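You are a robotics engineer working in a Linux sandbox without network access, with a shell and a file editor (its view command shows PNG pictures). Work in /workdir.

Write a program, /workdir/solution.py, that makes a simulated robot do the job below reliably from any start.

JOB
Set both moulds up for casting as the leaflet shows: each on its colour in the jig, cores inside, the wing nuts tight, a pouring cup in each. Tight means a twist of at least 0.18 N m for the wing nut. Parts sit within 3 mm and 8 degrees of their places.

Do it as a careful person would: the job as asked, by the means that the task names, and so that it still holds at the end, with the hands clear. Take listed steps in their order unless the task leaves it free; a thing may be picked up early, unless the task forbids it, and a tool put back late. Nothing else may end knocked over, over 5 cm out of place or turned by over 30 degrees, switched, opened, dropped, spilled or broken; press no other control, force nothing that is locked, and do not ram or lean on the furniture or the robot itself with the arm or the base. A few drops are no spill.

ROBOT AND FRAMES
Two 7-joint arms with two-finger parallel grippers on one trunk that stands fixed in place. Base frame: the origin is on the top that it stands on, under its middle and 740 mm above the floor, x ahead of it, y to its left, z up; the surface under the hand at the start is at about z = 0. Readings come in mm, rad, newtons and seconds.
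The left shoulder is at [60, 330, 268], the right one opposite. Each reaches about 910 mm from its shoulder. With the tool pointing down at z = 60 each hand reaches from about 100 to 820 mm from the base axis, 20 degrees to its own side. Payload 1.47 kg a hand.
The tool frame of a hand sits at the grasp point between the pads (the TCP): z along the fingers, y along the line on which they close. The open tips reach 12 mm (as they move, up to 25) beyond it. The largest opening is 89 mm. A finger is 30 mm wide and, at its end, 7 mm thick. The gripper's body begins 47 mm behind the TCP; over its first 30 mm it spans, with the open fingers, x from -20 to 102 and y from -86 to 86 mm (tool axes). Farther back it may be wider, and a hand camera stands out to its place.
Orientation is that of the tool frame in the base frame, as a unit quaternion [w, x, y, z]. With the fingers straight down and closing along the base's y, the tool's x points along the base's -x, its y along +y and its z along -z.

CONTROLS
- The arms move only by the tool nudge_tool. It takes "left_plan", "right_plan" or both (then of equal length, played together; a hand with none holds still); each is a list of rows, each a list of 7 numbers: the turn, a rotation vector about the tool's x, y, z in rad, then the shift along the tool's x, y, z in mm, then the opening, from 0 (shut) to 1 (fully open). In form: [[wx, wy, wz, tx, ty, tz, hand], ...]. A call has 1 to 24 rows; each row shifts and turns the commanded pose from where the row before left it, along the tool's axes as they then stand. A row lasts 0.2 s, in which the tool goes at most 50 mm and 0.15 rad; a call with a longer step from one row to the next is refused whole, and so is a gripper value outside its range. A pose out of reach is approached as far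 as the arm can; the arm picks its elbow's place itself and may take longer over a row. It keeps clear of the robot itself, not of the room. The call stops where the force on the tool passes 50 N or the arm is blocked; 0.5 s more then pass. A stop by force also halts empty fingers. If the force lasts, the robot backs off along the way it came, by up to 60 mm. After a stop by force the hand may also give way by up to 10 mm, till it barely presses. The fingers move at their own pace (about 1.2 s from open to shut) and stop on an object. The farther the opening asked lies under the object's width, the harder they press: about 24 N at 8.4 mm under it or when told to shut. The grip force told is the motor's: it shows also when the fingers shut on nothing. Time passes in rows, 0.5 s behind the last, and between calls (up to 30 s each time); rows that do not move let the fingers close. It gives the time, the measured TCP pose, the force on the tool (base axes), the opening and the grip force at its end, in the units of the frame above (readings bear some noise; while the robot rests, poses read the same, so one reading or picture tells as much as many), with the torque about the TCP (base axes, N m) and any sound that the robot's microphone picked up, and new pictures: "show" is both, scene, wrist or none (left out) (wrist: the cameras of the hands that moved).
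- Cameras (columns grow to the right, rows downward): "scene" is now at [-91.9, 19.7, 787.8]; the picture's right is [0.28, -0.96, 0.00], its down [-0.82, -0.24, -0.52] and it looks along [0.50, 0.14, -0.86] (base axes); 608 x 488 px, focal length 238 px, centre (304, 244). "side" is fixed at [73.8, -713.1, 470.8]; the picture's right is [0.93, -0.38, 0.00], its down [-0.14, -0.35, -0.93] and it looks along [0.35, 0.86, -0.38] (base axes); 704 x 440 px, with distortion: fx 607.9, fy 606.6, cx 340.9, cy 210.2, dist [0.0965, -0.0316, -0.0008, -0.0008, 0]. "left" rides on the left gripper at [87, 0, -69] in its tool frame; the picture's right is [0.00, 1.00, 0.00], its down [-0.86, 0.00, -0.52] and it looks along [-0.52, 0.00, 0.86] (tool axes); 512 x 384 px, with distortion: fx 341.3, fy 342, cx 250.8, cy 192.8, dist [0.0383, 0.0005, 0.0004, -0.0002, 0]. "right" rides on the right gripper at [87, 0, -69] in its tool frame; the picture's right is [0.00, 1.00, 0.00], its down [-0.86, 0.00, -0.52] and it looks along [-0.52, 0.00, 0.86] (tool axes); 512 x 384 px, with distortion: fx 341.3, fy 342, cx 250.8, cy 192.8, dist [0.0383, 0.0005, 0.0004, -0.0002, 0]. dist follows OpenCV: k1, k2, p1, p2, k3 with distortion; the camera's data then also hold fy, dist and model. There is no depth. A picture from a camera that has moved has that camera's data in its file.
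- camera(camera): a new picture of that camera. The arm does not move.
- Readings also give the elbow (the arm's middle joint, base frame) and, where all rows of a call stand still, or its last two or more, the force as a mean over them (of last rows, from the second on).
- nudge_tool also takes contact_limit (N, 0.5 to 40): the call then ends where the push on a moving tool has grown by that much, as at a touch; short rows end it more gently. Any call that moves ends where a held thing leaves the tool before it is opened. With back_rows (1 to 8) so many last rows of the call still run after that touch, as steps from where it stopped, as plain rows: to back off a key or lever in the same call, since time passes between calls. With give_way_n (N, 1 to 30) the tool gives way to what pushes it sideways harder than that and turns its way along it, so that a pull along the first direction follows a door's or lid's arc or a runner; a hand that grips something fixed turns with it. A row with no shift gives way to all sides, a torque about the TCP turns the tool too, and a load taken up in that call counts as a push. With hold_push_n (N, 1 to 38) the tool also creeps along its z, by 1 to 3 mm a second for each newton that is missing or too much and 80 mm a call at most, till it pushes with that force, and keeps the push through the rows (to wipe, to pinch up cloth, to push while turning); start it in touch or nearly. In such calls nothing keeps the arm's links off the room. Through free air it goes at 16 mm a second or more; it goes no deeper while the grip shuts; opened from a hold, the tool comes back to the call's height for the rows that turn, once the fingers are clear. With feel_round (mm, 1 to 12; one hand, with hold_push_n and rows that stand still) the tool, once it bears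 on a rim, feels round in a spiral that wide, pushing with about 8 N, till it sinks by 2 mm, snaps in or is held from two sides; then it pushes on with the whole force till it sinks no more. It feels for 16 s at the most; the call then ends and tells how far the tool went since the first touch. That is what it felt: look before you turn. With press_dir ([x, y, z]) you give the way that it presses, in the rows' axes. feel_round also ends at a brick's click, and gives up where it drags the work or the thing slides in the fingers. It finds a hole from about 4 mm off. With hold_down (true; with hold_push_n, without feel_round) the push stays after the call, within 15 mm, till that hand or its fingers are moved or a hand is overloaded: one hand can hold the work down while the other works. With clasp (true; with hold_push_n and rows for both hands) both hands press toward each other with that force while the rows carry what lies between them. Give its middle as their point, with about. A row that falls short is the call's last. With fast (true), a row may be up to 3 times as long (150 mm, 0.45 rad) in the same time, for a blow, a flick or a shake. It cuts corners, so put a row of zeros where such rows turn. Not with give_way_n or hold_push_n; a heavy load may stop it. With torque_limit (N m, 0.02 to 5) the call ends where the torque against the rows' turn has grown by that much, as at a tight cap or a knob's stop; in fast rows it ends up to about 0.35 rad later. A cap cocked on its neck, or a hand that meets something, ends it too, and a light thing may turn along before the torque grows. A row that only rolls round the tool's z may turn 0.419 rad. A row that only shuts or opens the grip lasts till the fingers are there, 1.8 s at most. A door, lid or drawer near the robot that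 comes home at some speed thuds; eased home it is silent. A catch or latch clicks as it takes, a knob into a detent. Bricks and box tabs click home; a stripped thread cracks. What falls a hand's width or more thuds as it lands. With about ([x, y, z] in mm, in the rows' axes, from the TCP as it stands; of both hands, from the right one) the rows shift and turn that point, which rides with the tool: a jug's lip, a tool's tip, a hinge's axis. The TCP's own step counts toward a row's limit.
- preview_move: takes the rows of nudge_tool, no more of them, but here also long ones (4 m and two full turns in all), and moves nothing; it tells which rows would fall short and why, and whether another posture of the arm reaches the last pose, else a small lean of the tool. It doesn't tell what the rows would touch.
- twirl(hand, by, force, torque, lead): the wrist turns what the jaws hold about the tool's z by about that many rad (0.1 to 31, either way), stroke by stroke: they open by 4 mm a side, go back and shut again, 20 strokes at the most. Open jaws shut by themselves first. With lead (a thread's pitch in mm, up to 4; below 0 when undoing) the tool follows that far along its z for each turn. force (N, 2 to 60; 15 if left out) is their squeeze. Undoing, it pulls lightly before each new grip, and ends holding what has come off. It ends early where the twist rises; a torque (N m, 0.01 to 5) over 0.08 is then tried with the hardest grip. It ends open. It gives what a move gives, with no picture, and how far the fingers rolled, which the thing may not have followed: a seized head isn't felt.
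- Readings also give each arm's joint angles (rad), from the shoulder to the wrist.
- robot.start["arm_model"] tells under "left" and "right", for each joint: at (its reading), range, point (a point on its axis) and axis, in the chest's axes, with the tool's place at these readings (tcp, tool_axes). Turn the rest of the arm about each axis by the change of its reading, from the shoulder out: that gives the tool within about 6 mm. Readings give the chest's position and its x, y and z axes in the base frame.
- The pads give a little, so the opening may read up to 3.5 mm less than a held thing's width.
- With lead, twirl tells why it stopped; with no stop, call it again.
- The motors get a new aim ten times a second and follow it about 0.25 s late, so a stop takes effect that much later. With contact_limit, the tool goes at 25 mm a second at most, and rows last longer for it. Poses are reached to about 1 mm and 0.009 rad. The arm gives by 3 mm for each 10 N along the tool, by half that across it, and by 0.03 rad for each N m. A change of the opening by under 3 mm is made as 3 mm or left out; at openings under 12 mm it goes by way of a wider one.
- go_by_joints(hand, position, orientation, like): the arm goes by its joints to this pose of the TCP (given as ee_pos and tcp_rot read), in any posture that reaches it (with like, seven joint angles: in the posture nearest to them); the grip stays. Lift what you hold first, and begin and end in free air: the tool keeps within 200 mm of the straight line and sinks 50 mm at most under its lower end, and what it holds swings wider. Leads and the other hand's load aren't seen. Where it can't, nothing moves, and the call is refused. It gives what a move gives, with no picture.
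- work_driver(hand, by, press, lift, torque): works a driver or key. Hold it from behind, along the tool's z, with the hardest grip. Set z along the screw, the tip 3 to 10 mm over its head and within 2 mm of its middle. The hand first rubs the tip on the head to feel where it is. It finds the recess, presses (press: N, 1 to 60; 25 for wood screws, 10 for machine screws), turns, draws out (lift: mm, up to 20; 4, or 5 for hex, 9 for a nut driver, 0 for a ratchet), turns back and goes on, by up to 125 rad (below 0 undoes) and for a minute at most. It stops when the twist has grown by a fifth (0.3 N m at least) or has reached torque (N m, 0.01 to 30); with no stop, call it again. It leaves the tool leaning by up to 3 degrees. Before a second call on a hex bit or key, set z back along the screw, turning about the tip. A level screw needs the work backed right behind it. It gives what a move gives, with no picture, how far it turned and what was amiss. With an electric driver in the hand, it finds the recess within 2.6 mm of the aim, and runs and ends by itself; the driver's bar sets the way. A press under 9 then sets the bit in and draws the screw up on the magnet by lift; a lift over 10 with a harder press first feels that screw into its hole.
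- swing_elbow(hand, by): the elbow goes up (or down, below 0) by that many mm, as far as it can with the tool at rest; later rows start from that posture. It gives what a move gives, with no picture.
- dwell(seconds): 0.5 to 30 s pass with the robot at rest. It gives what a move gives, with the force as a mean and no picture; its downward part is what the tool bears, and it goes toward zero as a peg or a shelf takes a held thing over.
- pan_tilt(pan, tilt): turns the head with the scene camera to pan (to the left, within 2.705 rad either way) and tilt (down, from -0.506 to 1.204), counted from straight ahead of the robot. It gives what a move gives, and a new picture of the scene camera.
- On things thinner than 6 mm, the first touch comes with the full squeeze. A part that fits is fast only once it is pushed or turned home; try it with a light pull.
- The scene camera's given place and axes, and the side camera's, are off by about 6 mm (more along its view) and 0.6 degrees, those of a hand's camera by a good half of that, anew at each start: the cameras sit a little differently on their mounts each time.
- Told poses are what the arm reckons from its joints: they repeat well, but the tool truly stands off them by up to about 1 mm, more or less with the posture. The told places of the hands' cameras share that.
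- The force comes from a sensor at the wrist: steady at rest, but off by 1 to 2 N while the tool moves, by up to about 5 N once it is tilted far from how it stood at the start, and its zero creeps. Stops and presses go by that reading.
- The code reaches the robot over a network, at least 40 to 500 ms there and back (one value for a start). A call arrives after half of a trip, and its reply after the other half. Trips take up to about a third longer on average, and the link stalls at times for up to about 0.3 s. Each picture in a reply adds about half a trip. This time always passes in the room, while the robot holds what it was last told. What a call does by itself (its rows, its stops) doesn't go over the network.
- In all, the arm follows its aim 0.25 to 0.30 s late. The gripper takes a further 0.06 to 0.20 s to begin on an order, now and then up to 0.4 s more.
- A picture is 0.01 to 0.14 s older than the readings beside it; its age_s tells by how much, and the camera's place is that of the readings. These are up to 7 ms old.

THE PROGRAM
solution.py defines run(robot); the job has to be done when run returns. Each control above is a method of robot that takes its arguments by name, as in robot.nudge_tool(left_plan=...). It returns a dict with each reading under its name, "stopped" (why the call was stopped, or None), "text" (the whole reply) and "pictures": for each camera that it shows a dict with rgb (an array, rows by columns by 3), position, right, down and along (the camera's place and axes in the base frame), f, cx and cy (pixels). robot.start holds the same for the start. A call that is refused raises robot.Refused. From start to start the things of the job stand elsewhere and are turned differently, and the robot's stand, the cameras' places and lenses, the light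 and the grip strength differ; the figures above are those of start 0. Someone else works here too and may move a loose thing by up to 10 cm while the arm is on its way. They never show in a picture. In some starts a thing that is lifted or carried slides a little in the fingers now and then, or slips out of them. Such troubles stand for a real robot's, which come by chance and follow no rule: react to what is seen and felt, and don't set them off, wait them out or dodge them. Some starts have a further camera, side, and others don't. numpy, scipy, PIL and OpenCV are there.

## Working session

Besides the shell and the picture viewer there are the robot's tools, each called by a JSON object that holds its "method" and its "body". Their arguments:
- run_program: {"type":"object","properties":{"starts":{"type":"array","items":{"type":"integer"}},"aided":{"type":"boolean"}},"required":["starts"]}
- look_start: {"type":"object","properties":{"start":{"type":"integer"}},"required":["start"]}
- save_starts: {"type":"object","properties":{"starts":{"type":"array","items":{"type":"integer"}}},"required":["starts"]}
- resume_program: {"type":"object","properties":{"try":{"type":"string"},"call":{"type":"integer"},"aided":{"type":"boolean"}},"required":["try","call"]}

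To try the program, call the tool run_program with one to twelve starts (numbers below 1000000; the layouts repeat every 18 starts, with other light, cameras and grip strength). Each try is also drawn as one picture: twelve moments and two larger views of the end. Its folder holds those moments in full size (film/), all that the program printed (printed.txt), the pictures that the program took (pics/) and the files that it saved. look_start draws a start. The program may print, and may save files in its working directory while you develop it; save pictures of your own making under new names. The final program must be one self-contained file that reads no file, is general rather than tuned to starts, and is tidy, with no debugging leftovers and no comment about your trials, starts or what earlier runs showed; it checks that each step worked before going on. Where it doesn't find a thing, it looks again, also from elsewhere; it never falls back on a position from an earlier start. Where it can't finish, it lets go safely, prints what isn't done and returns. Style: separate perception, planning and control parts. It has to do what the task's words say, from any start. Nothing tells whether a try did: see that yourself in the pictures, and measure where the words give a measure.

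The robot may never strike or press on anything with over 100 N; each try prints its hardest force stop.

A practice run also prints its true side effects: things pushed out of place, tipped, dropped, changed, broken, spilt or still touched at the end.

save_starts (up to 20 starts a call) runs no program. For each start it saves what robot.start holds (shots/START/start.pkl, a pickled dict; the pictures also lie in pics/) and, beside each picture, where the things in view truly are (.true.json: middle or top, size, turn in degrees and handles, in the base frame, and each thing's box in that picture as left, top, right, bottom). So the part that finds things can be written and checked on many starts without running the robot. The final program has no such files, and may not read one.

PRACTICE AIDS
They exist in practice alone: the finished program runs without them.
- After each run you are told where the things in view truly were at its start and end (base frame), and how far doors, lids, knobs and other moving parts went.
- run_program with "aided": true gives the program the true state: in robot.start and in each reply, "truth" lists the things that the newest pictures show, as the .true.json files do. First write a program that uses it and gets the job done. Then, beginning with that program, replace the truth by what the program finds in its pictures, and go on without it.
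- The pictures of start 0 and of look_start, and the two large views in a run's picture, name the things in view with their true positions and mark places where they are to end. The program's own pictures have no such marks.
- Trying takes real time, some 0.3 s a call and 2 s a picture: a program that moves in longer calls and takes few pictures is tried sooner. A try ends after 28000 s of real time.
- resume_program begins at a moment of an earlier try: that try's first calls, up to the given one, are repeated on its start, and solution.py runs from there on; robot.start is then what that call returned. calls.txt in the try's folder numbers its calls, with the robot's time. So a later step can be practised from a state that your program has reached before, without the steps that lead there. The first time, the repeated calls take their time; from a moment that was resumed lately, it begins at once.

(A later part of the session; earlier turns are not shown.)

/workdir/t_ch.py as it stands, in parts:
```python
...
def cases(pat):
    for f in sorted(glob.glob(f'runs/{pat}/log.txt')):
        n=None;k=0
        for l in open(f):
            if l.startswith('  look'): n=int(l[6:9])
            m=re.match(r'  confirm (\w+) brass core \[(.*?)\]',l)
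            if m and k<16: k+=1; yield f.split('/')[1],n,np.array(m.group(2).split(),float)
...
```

```bash
cd /workdir; cat src/55_work* src/60_job*
```

```text
class Setback(Exception):
    """A step went wrong in a way that another attempt may mend."""


CALIBRATION_VIEWS = (  # x and y in the jig, distance, and heading and pitch in degrees
    (0, 0, 290, 180, 25), (20, 0, 120, 180, 0), (10, 0, 120, 130, 0), (10, 20, 120, 85, 0),
    (0, 0, 130, 180, 25), (10, 0, 120, 230, 0), (10, -20, 120, 275, 0))
SURVEY_SPOTS = ((130, 100), (130, 270), (130, 440), (-85, 440), (-85, 270), (-85, 100))
SEARCH_VIEWS = ((180, 250), (135, 230), (225, 230))  # heading in degrees, and distance
HEAD_POSES = ((0.2, 1.0), (-0.3, 1.0), (0.7, 1.0), (0.2, 0.7))
PARK_HEIGHT = 340.0
DETOUR = 80.0  # away from the robot, where the arm has come too near to it
STROKE_HEADING = 270 * DEG
LAST_STROKE_END = 20 * DEG
NUT_GRIP_HEIGHT = 3.0
NUT_CLEAR_GAP = 47.0
NUT_CENTRING = 0.07  # mm for each N of sideways pull
TIGHT = 0.26  # N m, with a margin over what the job asks


class Worker:
    """The skills of the two hands. One works at a time, while the other waits at its side."""

    def __init__(self, robot):
        self.robot = robot
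        self.hands = [Hand(robot, side) for side in ("left", "right")]
        self.hand = self.bench = self.transfer = None
        self.search_rounds = itertools.cycle(itertools.product(SEARCH_VIEWS, self.hands))

    # Getting about

    def park(self, hand):
        side = hand.outward * self.bench.anchor[1, 3] if self.bench else 0
        goal = tool_pose(hand.base, (300, hand.outward * max(420, side + 400), PARK_HEIGHT), np.pi)
        hand.move(raised(hand.aim, np.clip(180 - hand.aim[2, 3], 0, None)))
        near = hand.aim[:2, 3] - hand.base
        near = hand.base + near * np.clip(norm(near), 250, 480) / norm(near)
        hand.move(at(hand.aim, (*near, PARK_HEIGHT)))
        if not hand.go_upright(goal):
            hand.follow(route(hand, goal, []))

    def withdraw(self):
        """Takes both hands clear of the work."""
        for hand in self.hands:
            self.park(hand)

    def use(self, hand):
        if self.hand not in (None, hand):
            self.park(self.hand)
        self.hand = hand
        if hand.anchor is not None:
            self.bench.anchor = hand.anchor

    def go(self, goal, gently=False):
        """Takes the working hand to a pose; tells whether it got there. Gently, it stops at a touch on the way down."""
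        hand, obstacles = self.hand, self.bench.obstacles()
        arrived = hand.follow(route(hand, goal, obstacles))
        if not arrived and not hand.stopped and flat_distance(hand.aim[:3, 3], goal[:3, 3]) > 30:
            LOG('  detour', hand.side, goal[:3, 3], hand.pose[:3, 3], hand.joints)
            hand.follow(route(hand, shift(x=DETOUR) @ hand.aim, obstacles))
            arrived = hand.follow(route(hand, goal, obstacles))
        arrived = arrived and (hand.move(goal, 8, contact_limit=8) if gently else hand.move(goal))
        if not arrived: LOG('  go fell short', hand.side, goal[:3, 3], hand.pose[:3, 3], hand.stopped, hand.joints)
        self.check_hold()
        return arrived

    def descend(self, goal, step, limit):
        """Lowers the tool in short rows till it meets something; tells how far above the goal it stands."""
        self.hand.move(goal, step, contact_limit=limit)
        self.check_hold()
        return self.hand.pose[2, 3] - goal[2, 3]

    def check_hold(self):
        hand = self.hand
        if hand.held and hand.has_lost_hold():
            part, hand.held = hand.held.shape, None
            self.bench.last_seen[part] = hand.pose[:3, 3]
            raise Setback(f"the {part.name} slipped out of the fingers")

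    # Looking

    def look_at(self, target, distance, heading=np.pi, pitch=None):
        hand = self.hand
        if pitch is None:
            pitch = np.interp(flat_distance(target, hand.base), (150, 400), (0, 28)) * DEG
        self.go(aimed_at(hand.base, target, distance, heading, pitch))
        return hand.look()

    def survey(self, distance=340, heading=np.pi):
        """Views of the working hand's half of the bench."""
        spots = [(x, self.hand.outward * y, -PLATE_THICKNESS) for x, y in SURVEY_SPOTS]
        return [self.look_at(spot, distance, heading) for spot in apply(self.bench.anchor, spots)]

    def locate_jig(self):
        """Finds the jig roughly with the head's camera, if need be with the hands out of its way."""
        jig = find_jig(View(self.robot.start["pictures"]["scene"], Camera()))
        for pan, tilt in HEAD_POSES:
            if not jig:
                self.withdraw()
                jig = find_jig(View(self.robot.pan_tilt(pan=pan, tilt=tilt)["pictures"]["scene"], Camera()))
        if not jig:
            raise Setback("the jig isn't to be seen")
        return jig

    def calibrate(self, jig):
        """Calibrates the working hand's camera on the jig; gives the jig as this hand has it, and an overview."""
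        for _ in range(3):
            views = [self.look_at(apply(jig.pose, (x, y, 0)), distance, heading * DEG, pitch * DEG)
                     for x, y, distance, heading, pitch in CALIBRATION_VIEWS]
            fitted, miss = calibrate(views, slide(views[0], jig, 40))
            LOG('calibrated', self.hand.side, fitted.pose[:3, 3], self.hand.camera.mount_error[:3, 3], round(miss, 2))
            if miss < 0.7:
                return fitted, views[0]
            self.hand.camera.mount_error = frame()
            jig = find_jig(self.look_at(jig.pose[:3, 3], 330)) or jig
        raise Setback(f"the {self.hand.side} camera's views of the jig don't agree")

    def get_ready(self):
        """Finds the jig, calibrates both hand cameras on it and takes stock of the parts."""
        jig, surveys = self.locate_jig(), {}
        self.bench = bench = Bench(jig.pose, [hand.base for hand in self.hands])
        self.withdraw()
        for hand in self.hands:
            self.use(hand)
            hand.set_gap(FULL_GAP)
            jig, overview = self.calibrate(jig)
            bench.anchor = hand.anchor = jig.pose
            surveys[hand] = [overview, *self.survey()]
            hand.camera.grey = board_grey(surveys[hand], jig)
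        views = [view for views in surveys.values() for view in views]
        bystanders = [find_leaflet(surveys[self.hand], jig), *find_cloth(views)]
        bench.bystanders = [thing.moved(inverse(jig.pose)) for thing in bystanders]
        for hand, views in surveys.items():
            bench.anchor = hand.anchor
            bench.search(views, list(STOCK))
        LOG('stock', [(t.shape.name[:9], *t.centre.round().astype(int).tolist(), round(t.score)) for t in bench.loose])

    def find(self, part, lost_at):
        """Looks for a part that has gone astray round where it was, and for a missing one all over the bench."""
        bench = self.bench
        bench.last_seen.pop(part, None)
        if lost_at is not None:
            spot, views = ground_under(lost_at, bench.supports), []
            count = bench.count_likely(part)
            self.hand.set_gap(FULL_GAP)
            for heading, distance in ((180, 260), (130, 200), (230, 200)):
                if bench.count_likely(part) <= count:
                    views.append(self.look_at(spot, distance, heading * DEG))
                    if len(views) > 1:
                        bench.search(views, [part])
        for _ in self.hands:
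            if bench.count_likely(part):
                break
            (heading, distance), hand = next(self.search_rounds)
            self.use(hand)
            hand.set_gap(FULL_GAP)
            bench.search(self.survey(distance, heading * DEG), [part])
        if not bench.of_kind(part):
            raise Setback(f"no {part.name} is to be seen")

    def sight_jig(self, view, blockers):
        """Takes the jig's pose from a view or, if it isn't where it was, from farther off."""
        if not self.bench.sight_jig(view, blockers):
            for heading in (180, 140, 220):
                view = self.look_at(self.bench.jig_pose[:3, 3] + (60, 0, 0), 300, heading * DEG)
                if self.bench.sight_jig(view, [], search=True):
                    break
            raise Setback("the jig wasn't where it had been")

    def sight_held(self):
        """Looks how the held part sits between the fingers; gives the view."""
        hand = self.hand
        view = hand.look()
        self.check_hold()
        hand.held = fit_held(view, hand.pose, hand.held, hand.gap)
        return view

    def inspect(self, seats):
        """Tells whether these seats have their parts, looking from several sides if need be, and records it."""
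        hand, bench = self.hand, self.bench
        hand.set_gap(FULL_GAP)
        expected = [Thing(seat.part, bench.jig_pose @ seat.pose) for seat in seats]
        middle = np.mean([thing.centre for thing in expected], axis=0)
        for heading in (None, 180, 120, 240):
            view = self.look_at(middle, 175, heading * DEG) if heading else hand.look()
            bench.sight_jig(view, [thing for seat, thing in zip(seats, expected) if seat not in bench.placed])
            for seat in list(seats):
                seen = bench.seated(view, seat)
                if seen:
                    bench.record(seat, seen)
                    bench.last_seen.pop(seat.part, None)
                    seats = [other for other in seats if other is not seat]
            if not seats:
                return True
        for seat in seats:
            bench.record(seat, None)
            bench.last_seen[seat.part] = apply(bench.jig_pose, seat.pose[:3, 3])
        return False

    # Taking and putting

    def choose(self, things, planners):
        """Takes on the hand that suits the first of the planners that has a way; gives that planner and its plan."""
        for planner, thing in itertools.product(planners, things):
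            drafts = [(draft.cost + (hand is not self.hand), hand) for hand in self.hands
                      for draft in [planner(hand, thing, False)] if draft]
            for _, hand in sorted(drafts, key=lambda entry: entry[0]):
                self.use(hand)
                transfer = planner(hand, thing, True)
                if transfer:
                    return planner, transfer
        self.bench.doubt(things[0])
        for hand in self.hands:
            hand.verdicts.clear()
        raise Setback(f"neither hand has a way to take the {things[0].shape.name}")

    def close_in(self, planner, transfer):
        """Comes down to just above a part, looking and planning anew on the way; gives the last plan."""
        hand, thing, views = self.hand, transfer.thing, []
        for _ in range(6):
            hand.set_gap(transfer.pick.opening)
            tips = hand_at(transfer.pick.tool, hand.opening)[0].bounds[0][2]
            if not self.go(raised(transfer.pick.tool, thing.bounds[1][2] - tips + (10 if views else 55))):
                hand.rule_out(transfer.pick.tool)
                raise Setback(f"the {hand.side} hand didn't get to the {thing.shape.name}")
            views.append(hand.look())
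            seen = self.bench.confirm(views, thing)
            if not seen:
                raise Setback(f"the {thing.shape.name} isn't where it was")
            thing, before, transfer = seen, transfer, planner(hand, seen, True)
            if not transfer:
                raise Setback(f"the {thing.shape.name} has to be taken in another way")
            distance, angle = apart(before.pick.tool, transfer.pick.tool)
            if distance > 10 or angle > 20 * DEG:
                views = []
            elif len(views) > 1:
                return transfer
        raise Setback(f"the views of the {thing.shape.name} don't agree")

    def grip(self, transfer):
        hand, thing = self.hand, transfer.thing
        LOG('  pick', hand.side, transfer.pick.tool[:3, 3], 'pitch', round(transfer.grasp.pitch / DEG), 'w', transfer.grasp.width, 'open', transfer.pick.opening, transfer.place.opening, 'head', round(heading_of(hand.base, transfer.pick.tool) / DEG), round(heading_of(hand.base, transfer.place.tool) / DEG), 'cost', round(transfer.grasp.cost, 1), round(transfer.pick.cost, 1), round(transfer.place.cost, 1))
        hand.set_gap(transfer.pick.opening)
        hand.move(raised(transfer.pick.tool, hand.aim[2, 3] - transfer.pick.tool[2, 3] - 3))
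        if all(self.descend(transfer.pick.tool, step, 6) > 3 for step in (3, 1)):
            hand.rule_out(transfer.pick.tool)
            self.bench.doubt(thing)
            raise Setback(f"the fingers met something on the way to the {thing.shape.name}")
        hand.set_gap(0)
        LOG('  gripped', hand.gap, 'err', (inverse(transfer.pick.tool) @ hand.pose)[:3, 3], hand.force)
        if not -4.5 < hand.gap - transfer.grasp.width < 1.5:
            self.let_go(transfer.pick.opening)
            self.bench.doubt(thing)
            raise Setback(f"the fingers missed the {thing.shape.name}")
        self.bench.forget(thing)
        self.transfer = transfer
        hand.held, hand.held_gap = squared(thing.moved(inverse(hand.pose))), hand.gap

    def lift(self):
        is_free = self.hand.move(raised(self.hand.aim, 15), 5, contact_limit=12)
        self.check_hold()
        if not is_free:
            raise Setback(f"the {self.hand.held.shape.name} is caught on something")

    def let_go(self, opening):
        hand = self.hand
        hand.held = None
        hand.set_gap(opening)
        hand.follow([raised(hand.aim, height) for height in (3, 8, 14, 22, 32, 45)])

    def put_down(self, stance):
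        """Puts the held part down where it is with the hand in this stance."""
        hand, bench = self.hand, self.bench
        goal = stance.tool @ inverse(self.transfer.grasp.tool)
        self.go(raised(stance.tool, 20), gently=True)
        self.sight_held()
        tool = holding_at(goal, hand.held, stance.tool)
        if clearance(hand_at(tool, stance.opening), bench.obstacles(), 1) < 0.3:
            tool = stance.tool
        hand.move(raised(tool, 10))
        self.descend(raised(tool, -10), 1, 4)
        thing = hand.held.moved(hand.pose)
        LOG('  put down', thing.centre, round(lean_of(thing.pose) / DEG), bool(hand.stopped))
        self.let_go(stance.opening)
        if lean_of(thing.pose) < thing.shape.safe_lean + 10 * DEG:
            thing = replace(thing, pose=frame(thing.pose[:3, 3]) @ turn(z=yaw_of(thing.pose)))
        bench.loose.append(level_spin(set_down(thing, bench.supports)))

    def recover(self):
        """Frees the hand after a setback: what it still holds goes back to where it came from."""
        hand = self.hand or self.hands[0]
        try:
            if not hand.held:
                hand.set_gap(max(hand.opening, min(hand.gap + 8, FULL_GAP)))
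            hand.move(raised(hand.aim, 30), 10)
            self.check_hold()
            if hand.held:
                self.put_down(self.transfer.pick)
        except (Setback, self.robot.Refused) as setback:
            print(f"Setback: {setback}.")

    def line_up(self, seat, tool):
        """Hovers over a seat and gives the tool pose, near this one, that brings the held part into it."""
        hand, bench = self.hand, self.bench
        for _ in range(3):
            arrived = self.go(raised(tool, seat.entry + 7), gently=True)
            if flat_distance(hand.pose[:3, 3], tool[:3, 3]) > 30:
                break
            view = self.sight_held()
            self.sight_jig(view, [hand.held.moved(hand.pose)])
            before, tool = tool, holding_at(bench.jig_pose @ seat.release, hand.held, tool)
            if clearance(hand_at(tool, hand.gap), bench.obstacles(), 1) < -0.5:
                raise Setback(f"the {seat.part.name} has slid too far between the fingers")
            distance, angle = apart(before, tool)
            if arrived and distance < 4 and angle < 5 * DEG:
                return tool
        hand.rule_out(self.transfer.pick.tool)
        hand.rule_out(self.transfer.place.tool)
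        raise Setback(f"the {hand.side} hand didn't get to the jig")

    def insert(self, seat, tool):
        """Lowers the held part into its seat; where it keeps catching, feels round for the way in."""
        hand = self.hand
        for attempt in range(4):
            tool = self.line_up(seat, tool)
            hand.move(raised(tool, seat.entry + 2), 3)
            hand.settle()
            height = self.descend(raised(tool, -2), 1, 9) - 2
            LOG('  insert off', hand.pose[:2, 3] - tool[:2, 3], 'height', round(height, 2), hand.force, bool(hand.stopped))
            if height > seat.play and attempt > 1:
                hand.press(hold_push_n=10, feel_round=3)
                height = hand.pose[2, 3] - tool[2, 3]
                LOG('  felt', hand.pose[:3, 3] - tool[:3, 3], hand.force, hand.stopped)
            if height < seat.play:
                return
        raise Setback(f"the {seat.part.name} doesn't go into its place")

    # The wing nuts

    def nut_holds(self):
        """Whether a light pull fails to take the held nut off its stud."""
        holds = not self.hand.move(raised(self.hand.aim, 4), 0.5, contact_limit=4)
        self.check_hold()
        return holds

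    def start_nut(self, seat, tool):
        """Sets the held nut on its stud and turns it half a turn, till it holds."""
        hand = self.hand
        tool = turned_about(tool, apply(tool, hand.held.centre), STROKE_HEADING - heading_of(hand.base, tool))
        for _ in range(3):
            self.insert(seat, tool)
            start, axis = hand.aim, apply(hand.aim, hand.held.centre)
            stroke = [turned_about(start, axis, -angle) for angle in np.linspace(0, np.pi, MAX_ROWS + 1)[1:]]
            hand.press(stroke, hold_push_n=5, torque_limit=0.15)
            LOG('  started', hand.pose[2, 3] - start[2, 3], hand.force, hand.torque[2], hand.stopped)
            if hand.stopped:
                hand.move(raised(start, 1))
            elif self.nut_holds():
                return
        raise Setback("the wing nut doesn't catch its thread")

    def run_nut_down(self, seat):
        """Turns the started nut in half turns, which suit its wings, till it is tight; gives its pose in the jig.
        The axis of the turns follows the stud's sideways pull, so that the jig isn't dragged."""
        hand, bench = self.hand, self.bench
        nut, hand.held = hand.held.moved(hand.pose).pose, None
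        bottom = apply(bench.jig_pose, seat.pose[:3, 3])
        azimuth = azimuth_of(hand.base, nut)
        wings, height = yaw_of(nut) - azimuth, min(nut[2, 3] - bottom[2], seat.drop - THREAD_LEAD / 2)

        def helix(start, end, drop, step):
            grip = NUT_GRIP_HEIGHT + tip_depth(hand.held_gap)
            return [tool_pose(hand.base, bottom + (0, 0, grip + max(height - share * drop, 0)),
                              start + share * (end - start))
                    for share in np.linspace(0, 1, 2 + int(abs(end - start) / step))]

        hand.set_gap(NUT_CLEAR_GAP)
        hand.settle()
        while height > -2.5 * THREAD_LEAD:
            wings = LAST_STROKE_END + (wings - LAST_STROKE_END) % np.pi
            hand.follow(helix(hand.heading(), wings + np.pi, 0, ROW_ROLL))
            hand.set_gap(0)
            if abs(hand.gap - hand.held_gap) > 2.5:
                break
            hand.follow(helix(wings + np.pi, wings, THREAD_LEAD / 2, ROW_ROLL if height > 2.5 else ROW_TURN),
                        torque_limit=0.12)
            height -= THREAD_LEAD / 2
            LOG('   stroke', round(height, 2), hand.pose[:3, 3] - hand.aim[:3, 3], hand.force, hand.torque[2], hand.gap, bool(hand.stopped), bottom)
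            if hand.stopped and self.tighten(bottom):
                if height > 1.5:
                    break
                pose = inverse(bench.jig_pose) @ hand.pose @ TOOL_DOWN
                self.let_go(NUT_CLEAR_GAP)
                return seat.pose @ turn(z=yaw_of(pose))
            wings, pull = hand.heading(), hand.force
            hand.set_gap(NUT_CLEAR_GAP)
            bottom[:2] += NUT_CENTRING * (pull - hand.force)[:2]
        self.let_go(NUT_CLEAR_GAP)
        bench.loose.append(Thing(NUT, shift(*bottom) @ turn(z=wings + azimuth), SURE_SCORE))
        raise Setback("the wing nut doesn't run down its stud")

    def tighten(self, axis):
        """Turns on in small steps while the twist keeps up; tells whether it has become tight."""
        hand, twists = self.hand, [0.0]
        while len(twists) < 30 and min(twists[-2:]) < TIGHT and (len(twists) < 8 or max(twists[-3:]) > 0.06):
            hand.follow([turned_about(hand.aim, axis, -2 * DEG if twists[-1] < 1.4 * TIGHT else 0)] * 3)
            twists.append(hand.torque[2])
            LOG('    twist', hand.torque[2], hand.gap, round(hand.heading() / DEG))
        return min(twists[-2:]) >= TIGHT


def squared(held):
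    """A part in the tool's frame as the closing pads leave it: midway between them, and square to them."""
    pose = held.pose
    sides = [pose[:3, :3] @ turn(z=grip.yaw)[:3, 1] for grip in held.shape.grips]
    side = max(sides, key=lambda axis: abs(axis[1]))
    if held.shape.is_round:
        side = np.cross(np.cross(pose[:3, 2], (0, 1, 0)), pose[:3, 2])
    twist = turn(*np.cross(side * np.sign(side[1]), (0, 1, 0)))
    centre = held.centre
    return held.moved(shift(centre[0], 0, centre[2]) @ twist @ shift(*-centre))


# ----------------------------------------------------------------------------
# The job
# ----------------------------------------------------------------------------

ATTEMPTS = 14


def advance(worker, seat):
    """Brings a part into its seat or, where it lies badly for that, to a spot from which it is easier to take."""
    bench = worker.bench
    place, lost_at = apply(bench.jig_pose, seat.pose[:3, 3]), bench.last_seen.get(seat.part)
    if seat.part is not NUT and lost_at is not None and flat_distance(lost_at, place) < 40 and worker.inspect([seat]):
        return
    worker.find(seat.part, lost_at)
    things = sorted(bench.of_kind(seat.part), key=lambda thing: (thing.score < SURE_SCORE, norm(thing.centre - place)))
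    planners = [partial(plan_seating, bench, seat), partial(plan_standing, bench), partial(plan_laying, bench)]
    transfer = worker.close_in(*worker.choose(things, planners))
    worker.grip(transfer)
    if transfer.seat and seat.part is NUT:
        if not (bench.stud_of(transfer.thing) and worker.nut_holds()):
            worker.lift()
            worker.start_nut(seat, transfer.place.tool)
        bench.record(seat, Thing(NUT, worker.run_nut_down(seat)))
    elif transfer.seat:
        worker.lift()
        worker.insert(seat, transfer.place.tool)
        worker.let_go(transfer.place.opening)
        if not worker.inspect([seat]):
            raise Setback(f"the {seat.part.name} doesn't sit in its place")
    else:
        worker.lift()
        worker.put_down(transfer.place)


def complete(worker, step):
    """Fills the seats of one step of the leaflet, and looks again at those parts that could have been moved since."""
    bench, attempts = worker.bench, Counter()
    while True:
        seat = next((seat for seat in step if seat not in bench.placed), None)
        CHECKPOINT('SEAT ' + (seat.part.name if seat else 'review'))
        attempts[seat] += 1
        if attempts[seat] > ATTEMPTS:
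            raise Setback("one step keeps going wrong")
        try:
            if seat:
                advance(worker, seat)
            elif len(step) == 1 or step[0].part is NUT or worker.inspect(step):
                return
        except (Setback, worker.robot.Refused) as setback:
            LOG('SETBACK', setback)
            print(f"Setback: {setback}.")
            worker.recover()


def run(robot):
    worker, steps = Worker(robot), leaflet_steps()
    STEPS_FOR_LOG(steps)
    try:
        worker.get_ready()
        for step in steps:
            complete(worker, step)
    except (Setback, robot.Refused) as trouble:
        print(f"Stopped: {trouble}.")
        worker.recover()
    worker.withdraw()
    for seat in itertools.chain(*steps):
        if not (worker.bench and seat in worker.bench.placed):
            print(f"Not done: the {seat.part.name} isn't in its place.")
```

```bash
cd /workdir; for f in dev/log.py dev/drop.py dev/short.py t_tu.py t_plan.py replay.py crops.py; do echo "### $f"; cat $f; done; ls runs | tail -20
```

```text
### dev/log.py


def LOG(*words):
    with open('log.txt', 'a') as file, np.printoptions(precision=2, suppress=True, linewidth=200):
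        print(*words, file=file)

_read = Hand.read
def _keep(self, reply):
    self.last = reply
    return _read(self, reply)
Hand.read = _keep

import pickle, atexit
LOOKS = []
_look = Hand.look
def _saved_look(self):
    view = _look(self)
    w = WORKER[0]
    pack = lambda t: (getattr(t.shape, 'name', 'leaflet' if t.shape is LEAFLET else None), t.pose)
    LOOKS.append(1)
    pickle.dump(dict(pic=self.last['pictures'][self.side], side=self.side, mount=self.camera.mount_error, grey=self.camera.grey, gap=self.gap, pose=self.pose,
                     held=self.held and pack(self.held), jig=w.bench.jig_pose, loose=[pack(t) for t in w.bench.loose], placed=[pack(t) for t in w.bench.placed.values()],
                     furniture=[pack(t) for t in w.bench.furniture], truth=self.last.get('truth')), open(f'look{len(LOOKS):03d}.pkl', 'wb'))
    if self.camera.grey is not None: LOG(f'  look{len(LOOKS):03d}')
    return view
Hand.look = _saved_look
WORKER = []
_init = Worker.__init__
def _winit(self, robot):
    WORKER.append(self); _init(self, robot)
Worker.__init__ = _winit

class Counted:
    def __init__(self, robot): self._robot, self.n = robot, 0
    def __getattr__(self, name):
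        attr = getattr(self._robot, name)
        if name in ('start', 'Refused'): return attr
        def call(**args):
            self.n += 1
            return attr(**args)
        return call

PARTS = {p.name: p for p in STOCK}
PARTS.update(leaflet=LEAFLET, foot=ROBOT_FOOT)
def _pack(t):
    name = next((k for k, v in PARTS.items() if v is t.shape), None)
    return t and (name or t.shape.corners, t.pose, t.score)
def _unpack(p):
    return p and Thing(PARTS[p[0]] if isinstance(p[0], str) else Shape([Solid(p[0], 20)]), p[1], p[2])
def _bystanders(things, anchor):
    return [(t.moved(shift(-2, 0, 4.5)) if t.shape is LEAFLET and t.pose[2, 3] < 2 else t).moved(inverse(anchor)) for t in things if t.shape is not ROBOT_FOOT]
def CHECKPOINT(tag):
    w = WORKER[0]; b = w.bench
    hands = [{k: v for k, v in vars(h).items() if k not in ('robot', 'held', 'last', 'camera', 'taken')} | dict(held=h.held and _pack(h.held), cam=vars(h.camera)) for h in w.hands]
    pickle.dump(dict(n=w.robot.n, looks=len(LOOKS), hands=hands, hand=w.hands.index(w.hand), anchor=b.anchor, drift=b.jig_drift, **{k: [_pack(t) for t in getattr(b, k)] for k in ('loose', 'doubted', 'furniture')}, placed={SEATS.index(s): _pack(t) for s, t in b.placed.items()}, last={p.name: x for p, x in b.last_seen.items()}), open(f'state{w.robot.n}.pkl', 'wb'))
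    LOG(f'@{w.robot.n} t={w.hand.last["time"]:.0f}', tag)

SEATS = []
def STEPS_FOR_LOG(steps):
    SEATS[:] = itertools.chain(*steps)
    if RESUME:
        placed = pickle.load(open(RESUME, 'rb'))['placed']
        while len(steps) > 1 and all(SEATS.index(s) in placed for s in steps[0]): steps.pop(0)
RESUME = None
def _winit(self, robot):
    WORKER.append(self)
    if RESUME:
        robot.start.setdefault('arm_model', {s: {'point': [(60, y, 0)]} for s, y in (('left', 330), ('right', -330))})
    _init(self, Counted(robot))
Worker.__init__ = _winit
_ready = Worker.get_ready
def _get_ready(self):
    if not RESUME: return _ready(self)
    s = pickle.load(open(RESUME, 'rb'))
    self.robot.n = s['n']; LOOKS.extend([1] * s['looks'])
    for h, d in zip(self.hands, s['hands']):
        vars(h.camera).update(d.pop('cam')); vars(h).update(d); h.anchor = d.get('anchor', d.get('jig_pose')); h.held = _unpack(h.held)
    self.hand = self.hands[s['hand']]
    self.bench = b = Bench(s.get('anchor', s.get('jig')), [h.base for h in self.hands]); b.jig_drift = s.get('drift', frame())
    b.loose = [_unpack(p) for p in s['loose']]; b.bystanders = _bystanders([_unpack(p) for p in s['furniture']], b.anchor)
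    for i, p in (s['placed'].items() if isinstance(s['placed'], dict) else enumerate(s['placed'])): b.record(SEATS[i], _unpack(p))
    b.doubted = [_unpack(p) for p in s.get('doubted', [])]; b.last_seen = {PARTS[k]: x for k, x in s.get('last', {}).items()}
Worker.get_ready = _get_ready
### dev/drop.py

_go = Worker.go
_DROPPED = set()
_RNG = []
DROP_CHANCE = 0.6
def _go_drop(self, goal, gently=False):
    hand = self.hand
    if not _RNG: _RNG.append(np.random.default_rng(int(abs(self.bench.anchor[:2, 3].sum()) * 1e4)))
    rng, seat = _RNG[0], self.transfer and self.transfer.seat
    if not (hand.held and seat and gently) or seat in _DROPPED:
        return _go(self, goal, gently)
    _DROPPED.add(seat)
    if rng.random() > DROP_CHANCE:
        return _go(self, goal, gently)
    poses = route(hand, goal, self.bench.obstacles())
    poses = subdivide([hand.aim, *poses], 25)
    far = [flat_distance(p[:3, 3], goal[:3, 3]) for p in poses]
    want = rng.choice([0, 0, 30, 50, 70, 100, 140])
    k = max(1, next(i for i, d in enumerate(far) if d <= want + 1e-3))
    if want == 0:
        hand.follow(poses); hand.move(goal, 8, contact_limit=8); rest = [hand.aim] * 2
    else:
        hand.follow(poses[:k]); rest = poses[k:]
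    LOG('DROP', hand.held.shape.name, want, hand.pose[:3, 3])
    hand.opening = hand.gap + 8
    hand.follow(rest)
    hand.move(raised(hand.aim, 25))
    hand.set_gap(0)
    self.check_hold()
Worker.go = _go_drop
### dev/short.py

ATTEMPTS = 7
### t_tu.py
from crops import *
import time,sys
def tilts(part):
    step=15*DEG
    out=[]
    for lean in np.arange(0,np.pi+0.01,step):
        n=1 if part.is_round else max(1,round(np.pi*np.sin(lean)/step))
        out+=[turn(y=lean)@turn(z=np.pi*k/n) for k in range(n)]
    return out
for p in STOCK: p.tilts=tilts(p)
run,name=sys.argv[1:3]; ns=list(map(int,sys.argv[3:])); part=PARTS[name]
L=[look(run,n) for n in ns]; views=[l[0] for l in L]; b=L[-1][1]
known=[*b.set_up,*b.furniture,*[t for t in b.loose if t.shape is not part]]
print(len(part.tilts)); allf=[]
for v in views:
    for px in seeds(v,part,known,b.board):
        spot=ground_seen(v,px,b.supports); t0=time.time()
        if b.board.distance(spot[None])[0]>170: continue
        f=ranked(identify_tumbled(views,v,px,spot,part,known)); allf+=f
        print(px.round(),spot.round(),round(time.time()-t0,1),[(t.centre.round().tolist(),round(lean_of(t.pose)/DEG),round(t.score)) for t in f[:4]])
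t=ranked(allf)[0]; print(set_down(t,b.supports).centre-t.centre,judge(views,t,known)[1])
mont([zoom(v,t.centre,[t],half=1.4*part.radius,size=400,blockers=known) for v in views],'m1.png',cols=3)
### t_plan.py
from replay import *
import time,sys
exec(open('dev/log.py').read().split('PARTS = ')[1].split('def CHECKPOINT')[0].join(['PARTS = ','']))
class Fake(Hand):
    def __init__(s,d): vars(s).update(d); s.held=None; s.verdicts={}
def state(run,n):
    s=pickle.load(open(glob.glob(f'runs/{run}/state{n}.pkl')[0],'rb'))
    hands=[Fake(d) for d in s['hands']]; b=Bench(s['anchor'],[h.base for h in hands]); b.jig_drift=s['drift']
    b.loose,f,b.doubted=([_unpack(p) for p in s[k]] for k in ('loose','furniture','doubted')); b.bystanders=_bystanders(f,b.anchor)
    for i,p in s['placed'].items(): b.record(SEATS[i],_unpack(p))
    return b,hands
def show(b,hands,thing,seat):
    for name,pl in (('seat',partial(plan_seating,b,seat)),('stand',partial(plan_standing,b)),('lay',partial(plan_laying,b))):
        for h in hands:
            t0=time.time(); t=pl(h,thing,False)
            print('  ',name,h.side,round(time.time()-t0,1),'s',t and ('pitch',round(t.grasp.pitch/DEG),'w',t.grasp.width,'cost',round(t.grasp.cost,1),round(t.pick.cost,1),round(t.place.cost,1),'pick',t.pick.tool[:3,3].round(),t.pick.tool[:3,2].round(2),round(heading_of(h.base,t.pick.tool)/DEG),t.pick.opening,'place',t.place.tool[:3,3].round(),t.place.tool[:3,2].round(2),round(heading_of(h.base,t.place.tool)/DEG)))
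### replay.py
from lib import *
import lib,pickle,glob
from mont import mont
S.LOG=lambda *a:print(*a)
PARTS={p.name:p for p in STOCK}; PARTS['leaflet']=LEAFLET
SEATS=sum(leaflet_steps(),[])
def look(run,n):
    d=pickle.load(open(glob.glob(f'runs/{run}/look{n:03d}.pkl')[0],'rb'))
    c=Camera(); c.mount_error=d['mount']; c.grey=d['grey']; v=View(d['pic'],c,d['gap'])
    un=lambda t:Thing(PARTS[t[0]],t[1])
    b=Bench(d['jig'],[(60,330),(60,-330)]); b.loose=[un(t) for t in d['loose']]; b.bystanders=[un(t).moved(inverse(b.anchor)) for t in d['furniture'] if t[0]]
    for t in d['placed']: b.record(min(SEATS,key=lambda s:(s.part.name!=t[0],norm(s.pose[:3,3]-t[1][:3,3]))),un(t))
    return v,b,d['held'] and un(d['held']),d
def draw(v,things,blockers=(),scale=2,box=None):
    im=cv2.resize(v.rgb[...,::-1].copy(),None,fx=scale,fy=scale,interpolation=cv2.INTER_CUBIC)
    for th,col in zip(things,[(0,0,255),(0,255,255),(255,255,0),(255,0,255)]*5):
        for p in Outline(v,th,[b for b in blockers if b is not th]).pixels: cv2.circle(im,tuple(((p+0.5)*scale-0.5).round().astype(int)),1 if scale>2 else 0,col,-1)
    if box: im=im[box[1]*scale:box[3]*scale,box[0]*scale:box[2]*scale]
    return im
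def fit_dims(build,params,sets,reaches=(4,3,2,1.5),pose_slack=(3,3,3,.002,.002,.05),show=None):
    """sets: list of (views,pose,blockers). Gauss-Newton on signed distances to the rebuilt outline."""
    from scipy.spatial import cKDTree
    names=list(params); x=np.r_[[params[k] for k in names],np.zeros(6*len(sets))].astype(float); x0=x.copy(); n=len(names)
    slack=np.r_[np.full(n,3.),np.tile(pose_slack,len(sets))]
    def outs(x,shape):
        return [Outline(v,Thing(shape,pose@shift(*x[n+6*i:n+6*i+3])@turn(*x[n+6*i+3:n+6*i+6])),bl) for i,(vs,pose,bl) in enumerate(sets) for v in vs]
    for reach in reaches:
        shape=build(**dict(zip(names,x[:n]))); base=outs(x,shape); seen=[o.nearby_edges(reach) for o in base]
        miss=np.concatenate([((f-o.pixels)*o.normals).sum(1) for o,(f,w) in zip(base,seen)]); w=np.concatenate([w for f,w in seen])
        J=[]
        for k in range(len(x)):
            e=0.05 if slack[k]>0.5 else 0.0005; y=x.copy(); y[k]+=e
            col=[]
            for o,p in zip(base,outs(y,build(**dict(zip(names,y[:n]))) if k<n else shape)):
                dd,idx=cKDTree(np.c_[p.pixels,3*p.doubled/p.lengths[:,None]]).query(np.c_[o.pixels,3*o.doubled/o.lengths[:,None]])
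                c=((p.pixels[idx]-o.pixels)*o.normals).sum(1); col.append(np.where(abs(c)<0.4,c,0)/e)
            J.append(np.concatenate(col))
        J=np.array(J).T; step=np.zeros(len(x)); K=np.diag(1/slack**2)
        for sp in reach*np.array([1,.5,.3,.25]):
            t=w/(1+((miss-J@step)/sp)**2)/0.4**2; H=J.T@(J*t[:,None])+K
            step=np.linalg.solve(H,J.T@(t*miss)-K@(x-x0))
        x+=step
    sd=np.sqrt(np.diag(np.linalg.inv(H)))
    print({k:f'{x[i]:.2f}±{sd[i]:.2f}' for i,k in enumerate(names)},'res',np.round(np.sqrt((t*(miss-J@step)**2).sum()/t.sum()),2))
    print('  poses',[(pose@shift(*x[n+6*i:n+6*i+3]))[:3,3].round(2).tolist() for i,(vs,pose,bl) in enumerate(sets)][:6])
    shape=build(**dict(zip(names,x[:n])))
    return [Thing(shape,pose@shift(*x[n+6*i:n+6*i+3])@turn(*x[n+6*i+3:n+6*i+6])) for i,(vs,pose,bl) in enumerate(sets)]
### crops.py
from replay import *
def crops(items,half=22,size=250,cols=6,overlay=False):
    ims=[]
    for run,n,p in items:
        v,b,held,d=look(run,n)
        if p is None: p=held.moved(v.tool).centre
        p=np.array(p,float); c=v.project(p); r=half*v.scale(p); k=size/(2*r)
        M=np.array([[k,0,size/2-k*c[0]],[0,k,size/2-k*c[1]]])
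        im=cv2.warpAffine(v.rgb[...,::-1].copy(),M,(size,size),flags=cv2.INTER_CUBIC)
        cv2.putText(im,f'{run[:3]}:{n}',(3,12),0,0.4,(255,255,0),1); ims.append(im)
    mont(ims,'m1.png',cols=cols)
def zoom(v,p,things=(),half=16,size=300,src=None,blockers=()):
    p=np.array(p,float); c=v.project(p); r=half*v.scale(p); k=size/(2*r)
    M=np.array([[k,0,size/2-k*c[0]],[0,k,size/2-k*c[1]]])
    im=cv2.warpAffine(v.rgb[...,::-1].copy() if src is None else src,M,(size,size),flags=cv2.INTER_CUBIC)
    for th,col in zip(things,[(0,0,255),(255,255,0),(0,255,0),(255,0,255)]*4):
        for q in Outline(v,th,blockers).pixels@M[:,:2].T+M[:,2]: cv2.circle(im,tuple(q.round().astype(int)),1,col,-1)
    return im
022_start4
022_start5
022_start6
023_start1
023_start11
023_start12
023_start2
024_start1
025_start1
026_start1
027_start43
027_start44
027_start47
027_start50
028_start50
029_start50
030_start50
031_start45
031_start46
031_start49
```

```bash
cd /workdir; for d in runs/0[012]*; do f=$d/log.txt; [ -f $f ] && grep -H -B3 -A3 'slipped' $f | grep -v ' look' | sed 's/^runs\///; s/\/log.txt//' | cut -c1-170; done | head -70
```

```text
022_start4-  pick left [231.95 185.9   41.11] pitch 0 w 48 open 66 57.0 head 119 226 cost 0.2 0.3 1.2
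022_start4-  gripped 46.3 err [-0.07 -0.73 -0.14] [0.4 0.2 0.1]
022_start4-  go fell short left [319.38  56.11  66.4 ] [249.98 159.53 126.65] stopped in row 6 (left hand): the held thing left the tool; the commanded pose is now the me
022_start4:SETBACK the lower green mould half slipped out of the fingers
022_start4-@81 t=174 SEAT lower green mould half
--
022_start4-  pick right [ 435.55 -237.57   39.49] pitch 0 w 23.8 open 41.8 32.8 head 163 174 cost 1.4 0.0 0.7
022_start4-  gripped 23.9 err [ 0.25 -0.08 -0.59] [-0.3 -0.6  0.3]
022_start4-  go fell short right [320.37 -15.9   81.01] [ 366.81 -106.71  112.88] stopped in row 7 (right hand): the held thing left the tool; the commanded pose is now t
022_start4:SETBACK the large brass core slipped out of the fingers
022_start4-@221 t=435 SEAT large brass core
--
022_start4-  pick right [478.92  82.96  30.88] pitch 0 w 46 open 64 55.0 head 229 216 cost 1.3 1.7 0.4
022_start4-  gripped 46.1 err [ 0.61  0.24 -2.06] [-1.6  0.7  3.8]
022_start4-  go fell short right [321.69  19.08 107.78] [407.52  54.09 122.14] stopped in row 5 (right hand): the held thing left the tool; the commanded pose is now the 
022_start4:SETBACK the clamp bar slipped out of the fingers
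022_start4-@365 t=676 SEAT clamp bar
022_start5-  pick left [438.47  73.85  33.05] pitch 0 w 46 open 64 55.0 head 124 135 cost 0.6 0.3 0.9
022_start5-  gripped 46.0 err [0.06 0.11 0.19] [ 0.3 -0.5  0.1]
022_start5-  go fell short left [321.13  70.17 110.44] [380.56  72.19 117.86] stopped in row 5 (left hand): the held thing left the tool; the commanded pose is now the me
022_start5:SETBACK the clamp bar slipped out of the fingers
022_start5-@273 t=503 SEAT clamp bar
023_start12-  pick left [303.23 -18.19  43.16] pitch 0 w 48 open 66 57.0 head 234 209 cost 0.8 0.8 0.8
023_start12-  gripped 46.4 err [ 0.05 -0.12 -0.23] [-0.1  0.4  1. ]
023_start12-  go fell short left [320.6  184.76  68.74] [320.38 185.22  69.29] stopped in row 8 (left hand): the held thing left the tool; the commanded pose is now the m
023_start12:SETBACK the lower pink mould half slipped out of the fingers
023_start12-@123 t=254 SEAT lower pink mould half
023_start2-  pick left [219.18 333.24  41.62] pitch -20 w 48 open 66 57.0 head 224 213 cost 2.0 0.3 0.2
023_start2-  gripped 46.4 err [ 0.01  0.23 -0.28] [ 0.4 -0.4  0.2]
023_start2-  go fell short left [328.41 156.35  66.85] [219.22 333.05  72.38] stopped in row 1 (left hand): the held thing left the tool; the commanded pose is now the me
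023_start2:SETBACK the lower green mould half slipped out of the fingers
023_start2-@88 t=163 SEAT lower green mould half
026_start1-  pick left [376.01 167.84  36.26] pitch 0 w 17.4 open 35.4 26.4 head 267 185 cost 0.0 1.3 0.8
026_start1-  gripped 16.8 err [ 0.58 -0.34 -0.11] [0.  1.  0.1]
026_start1-  go fell short left [ 268.13 -119.13  115.02] [ 268.2  -119.78  121.37] stopped in row 1 (left hand): the force on the tool changed by as much as was asked; t
026_start1:SETBACK the wing nut slipped out of the fingers
026_start1-@533 t=1140 SEAT wing nut
```

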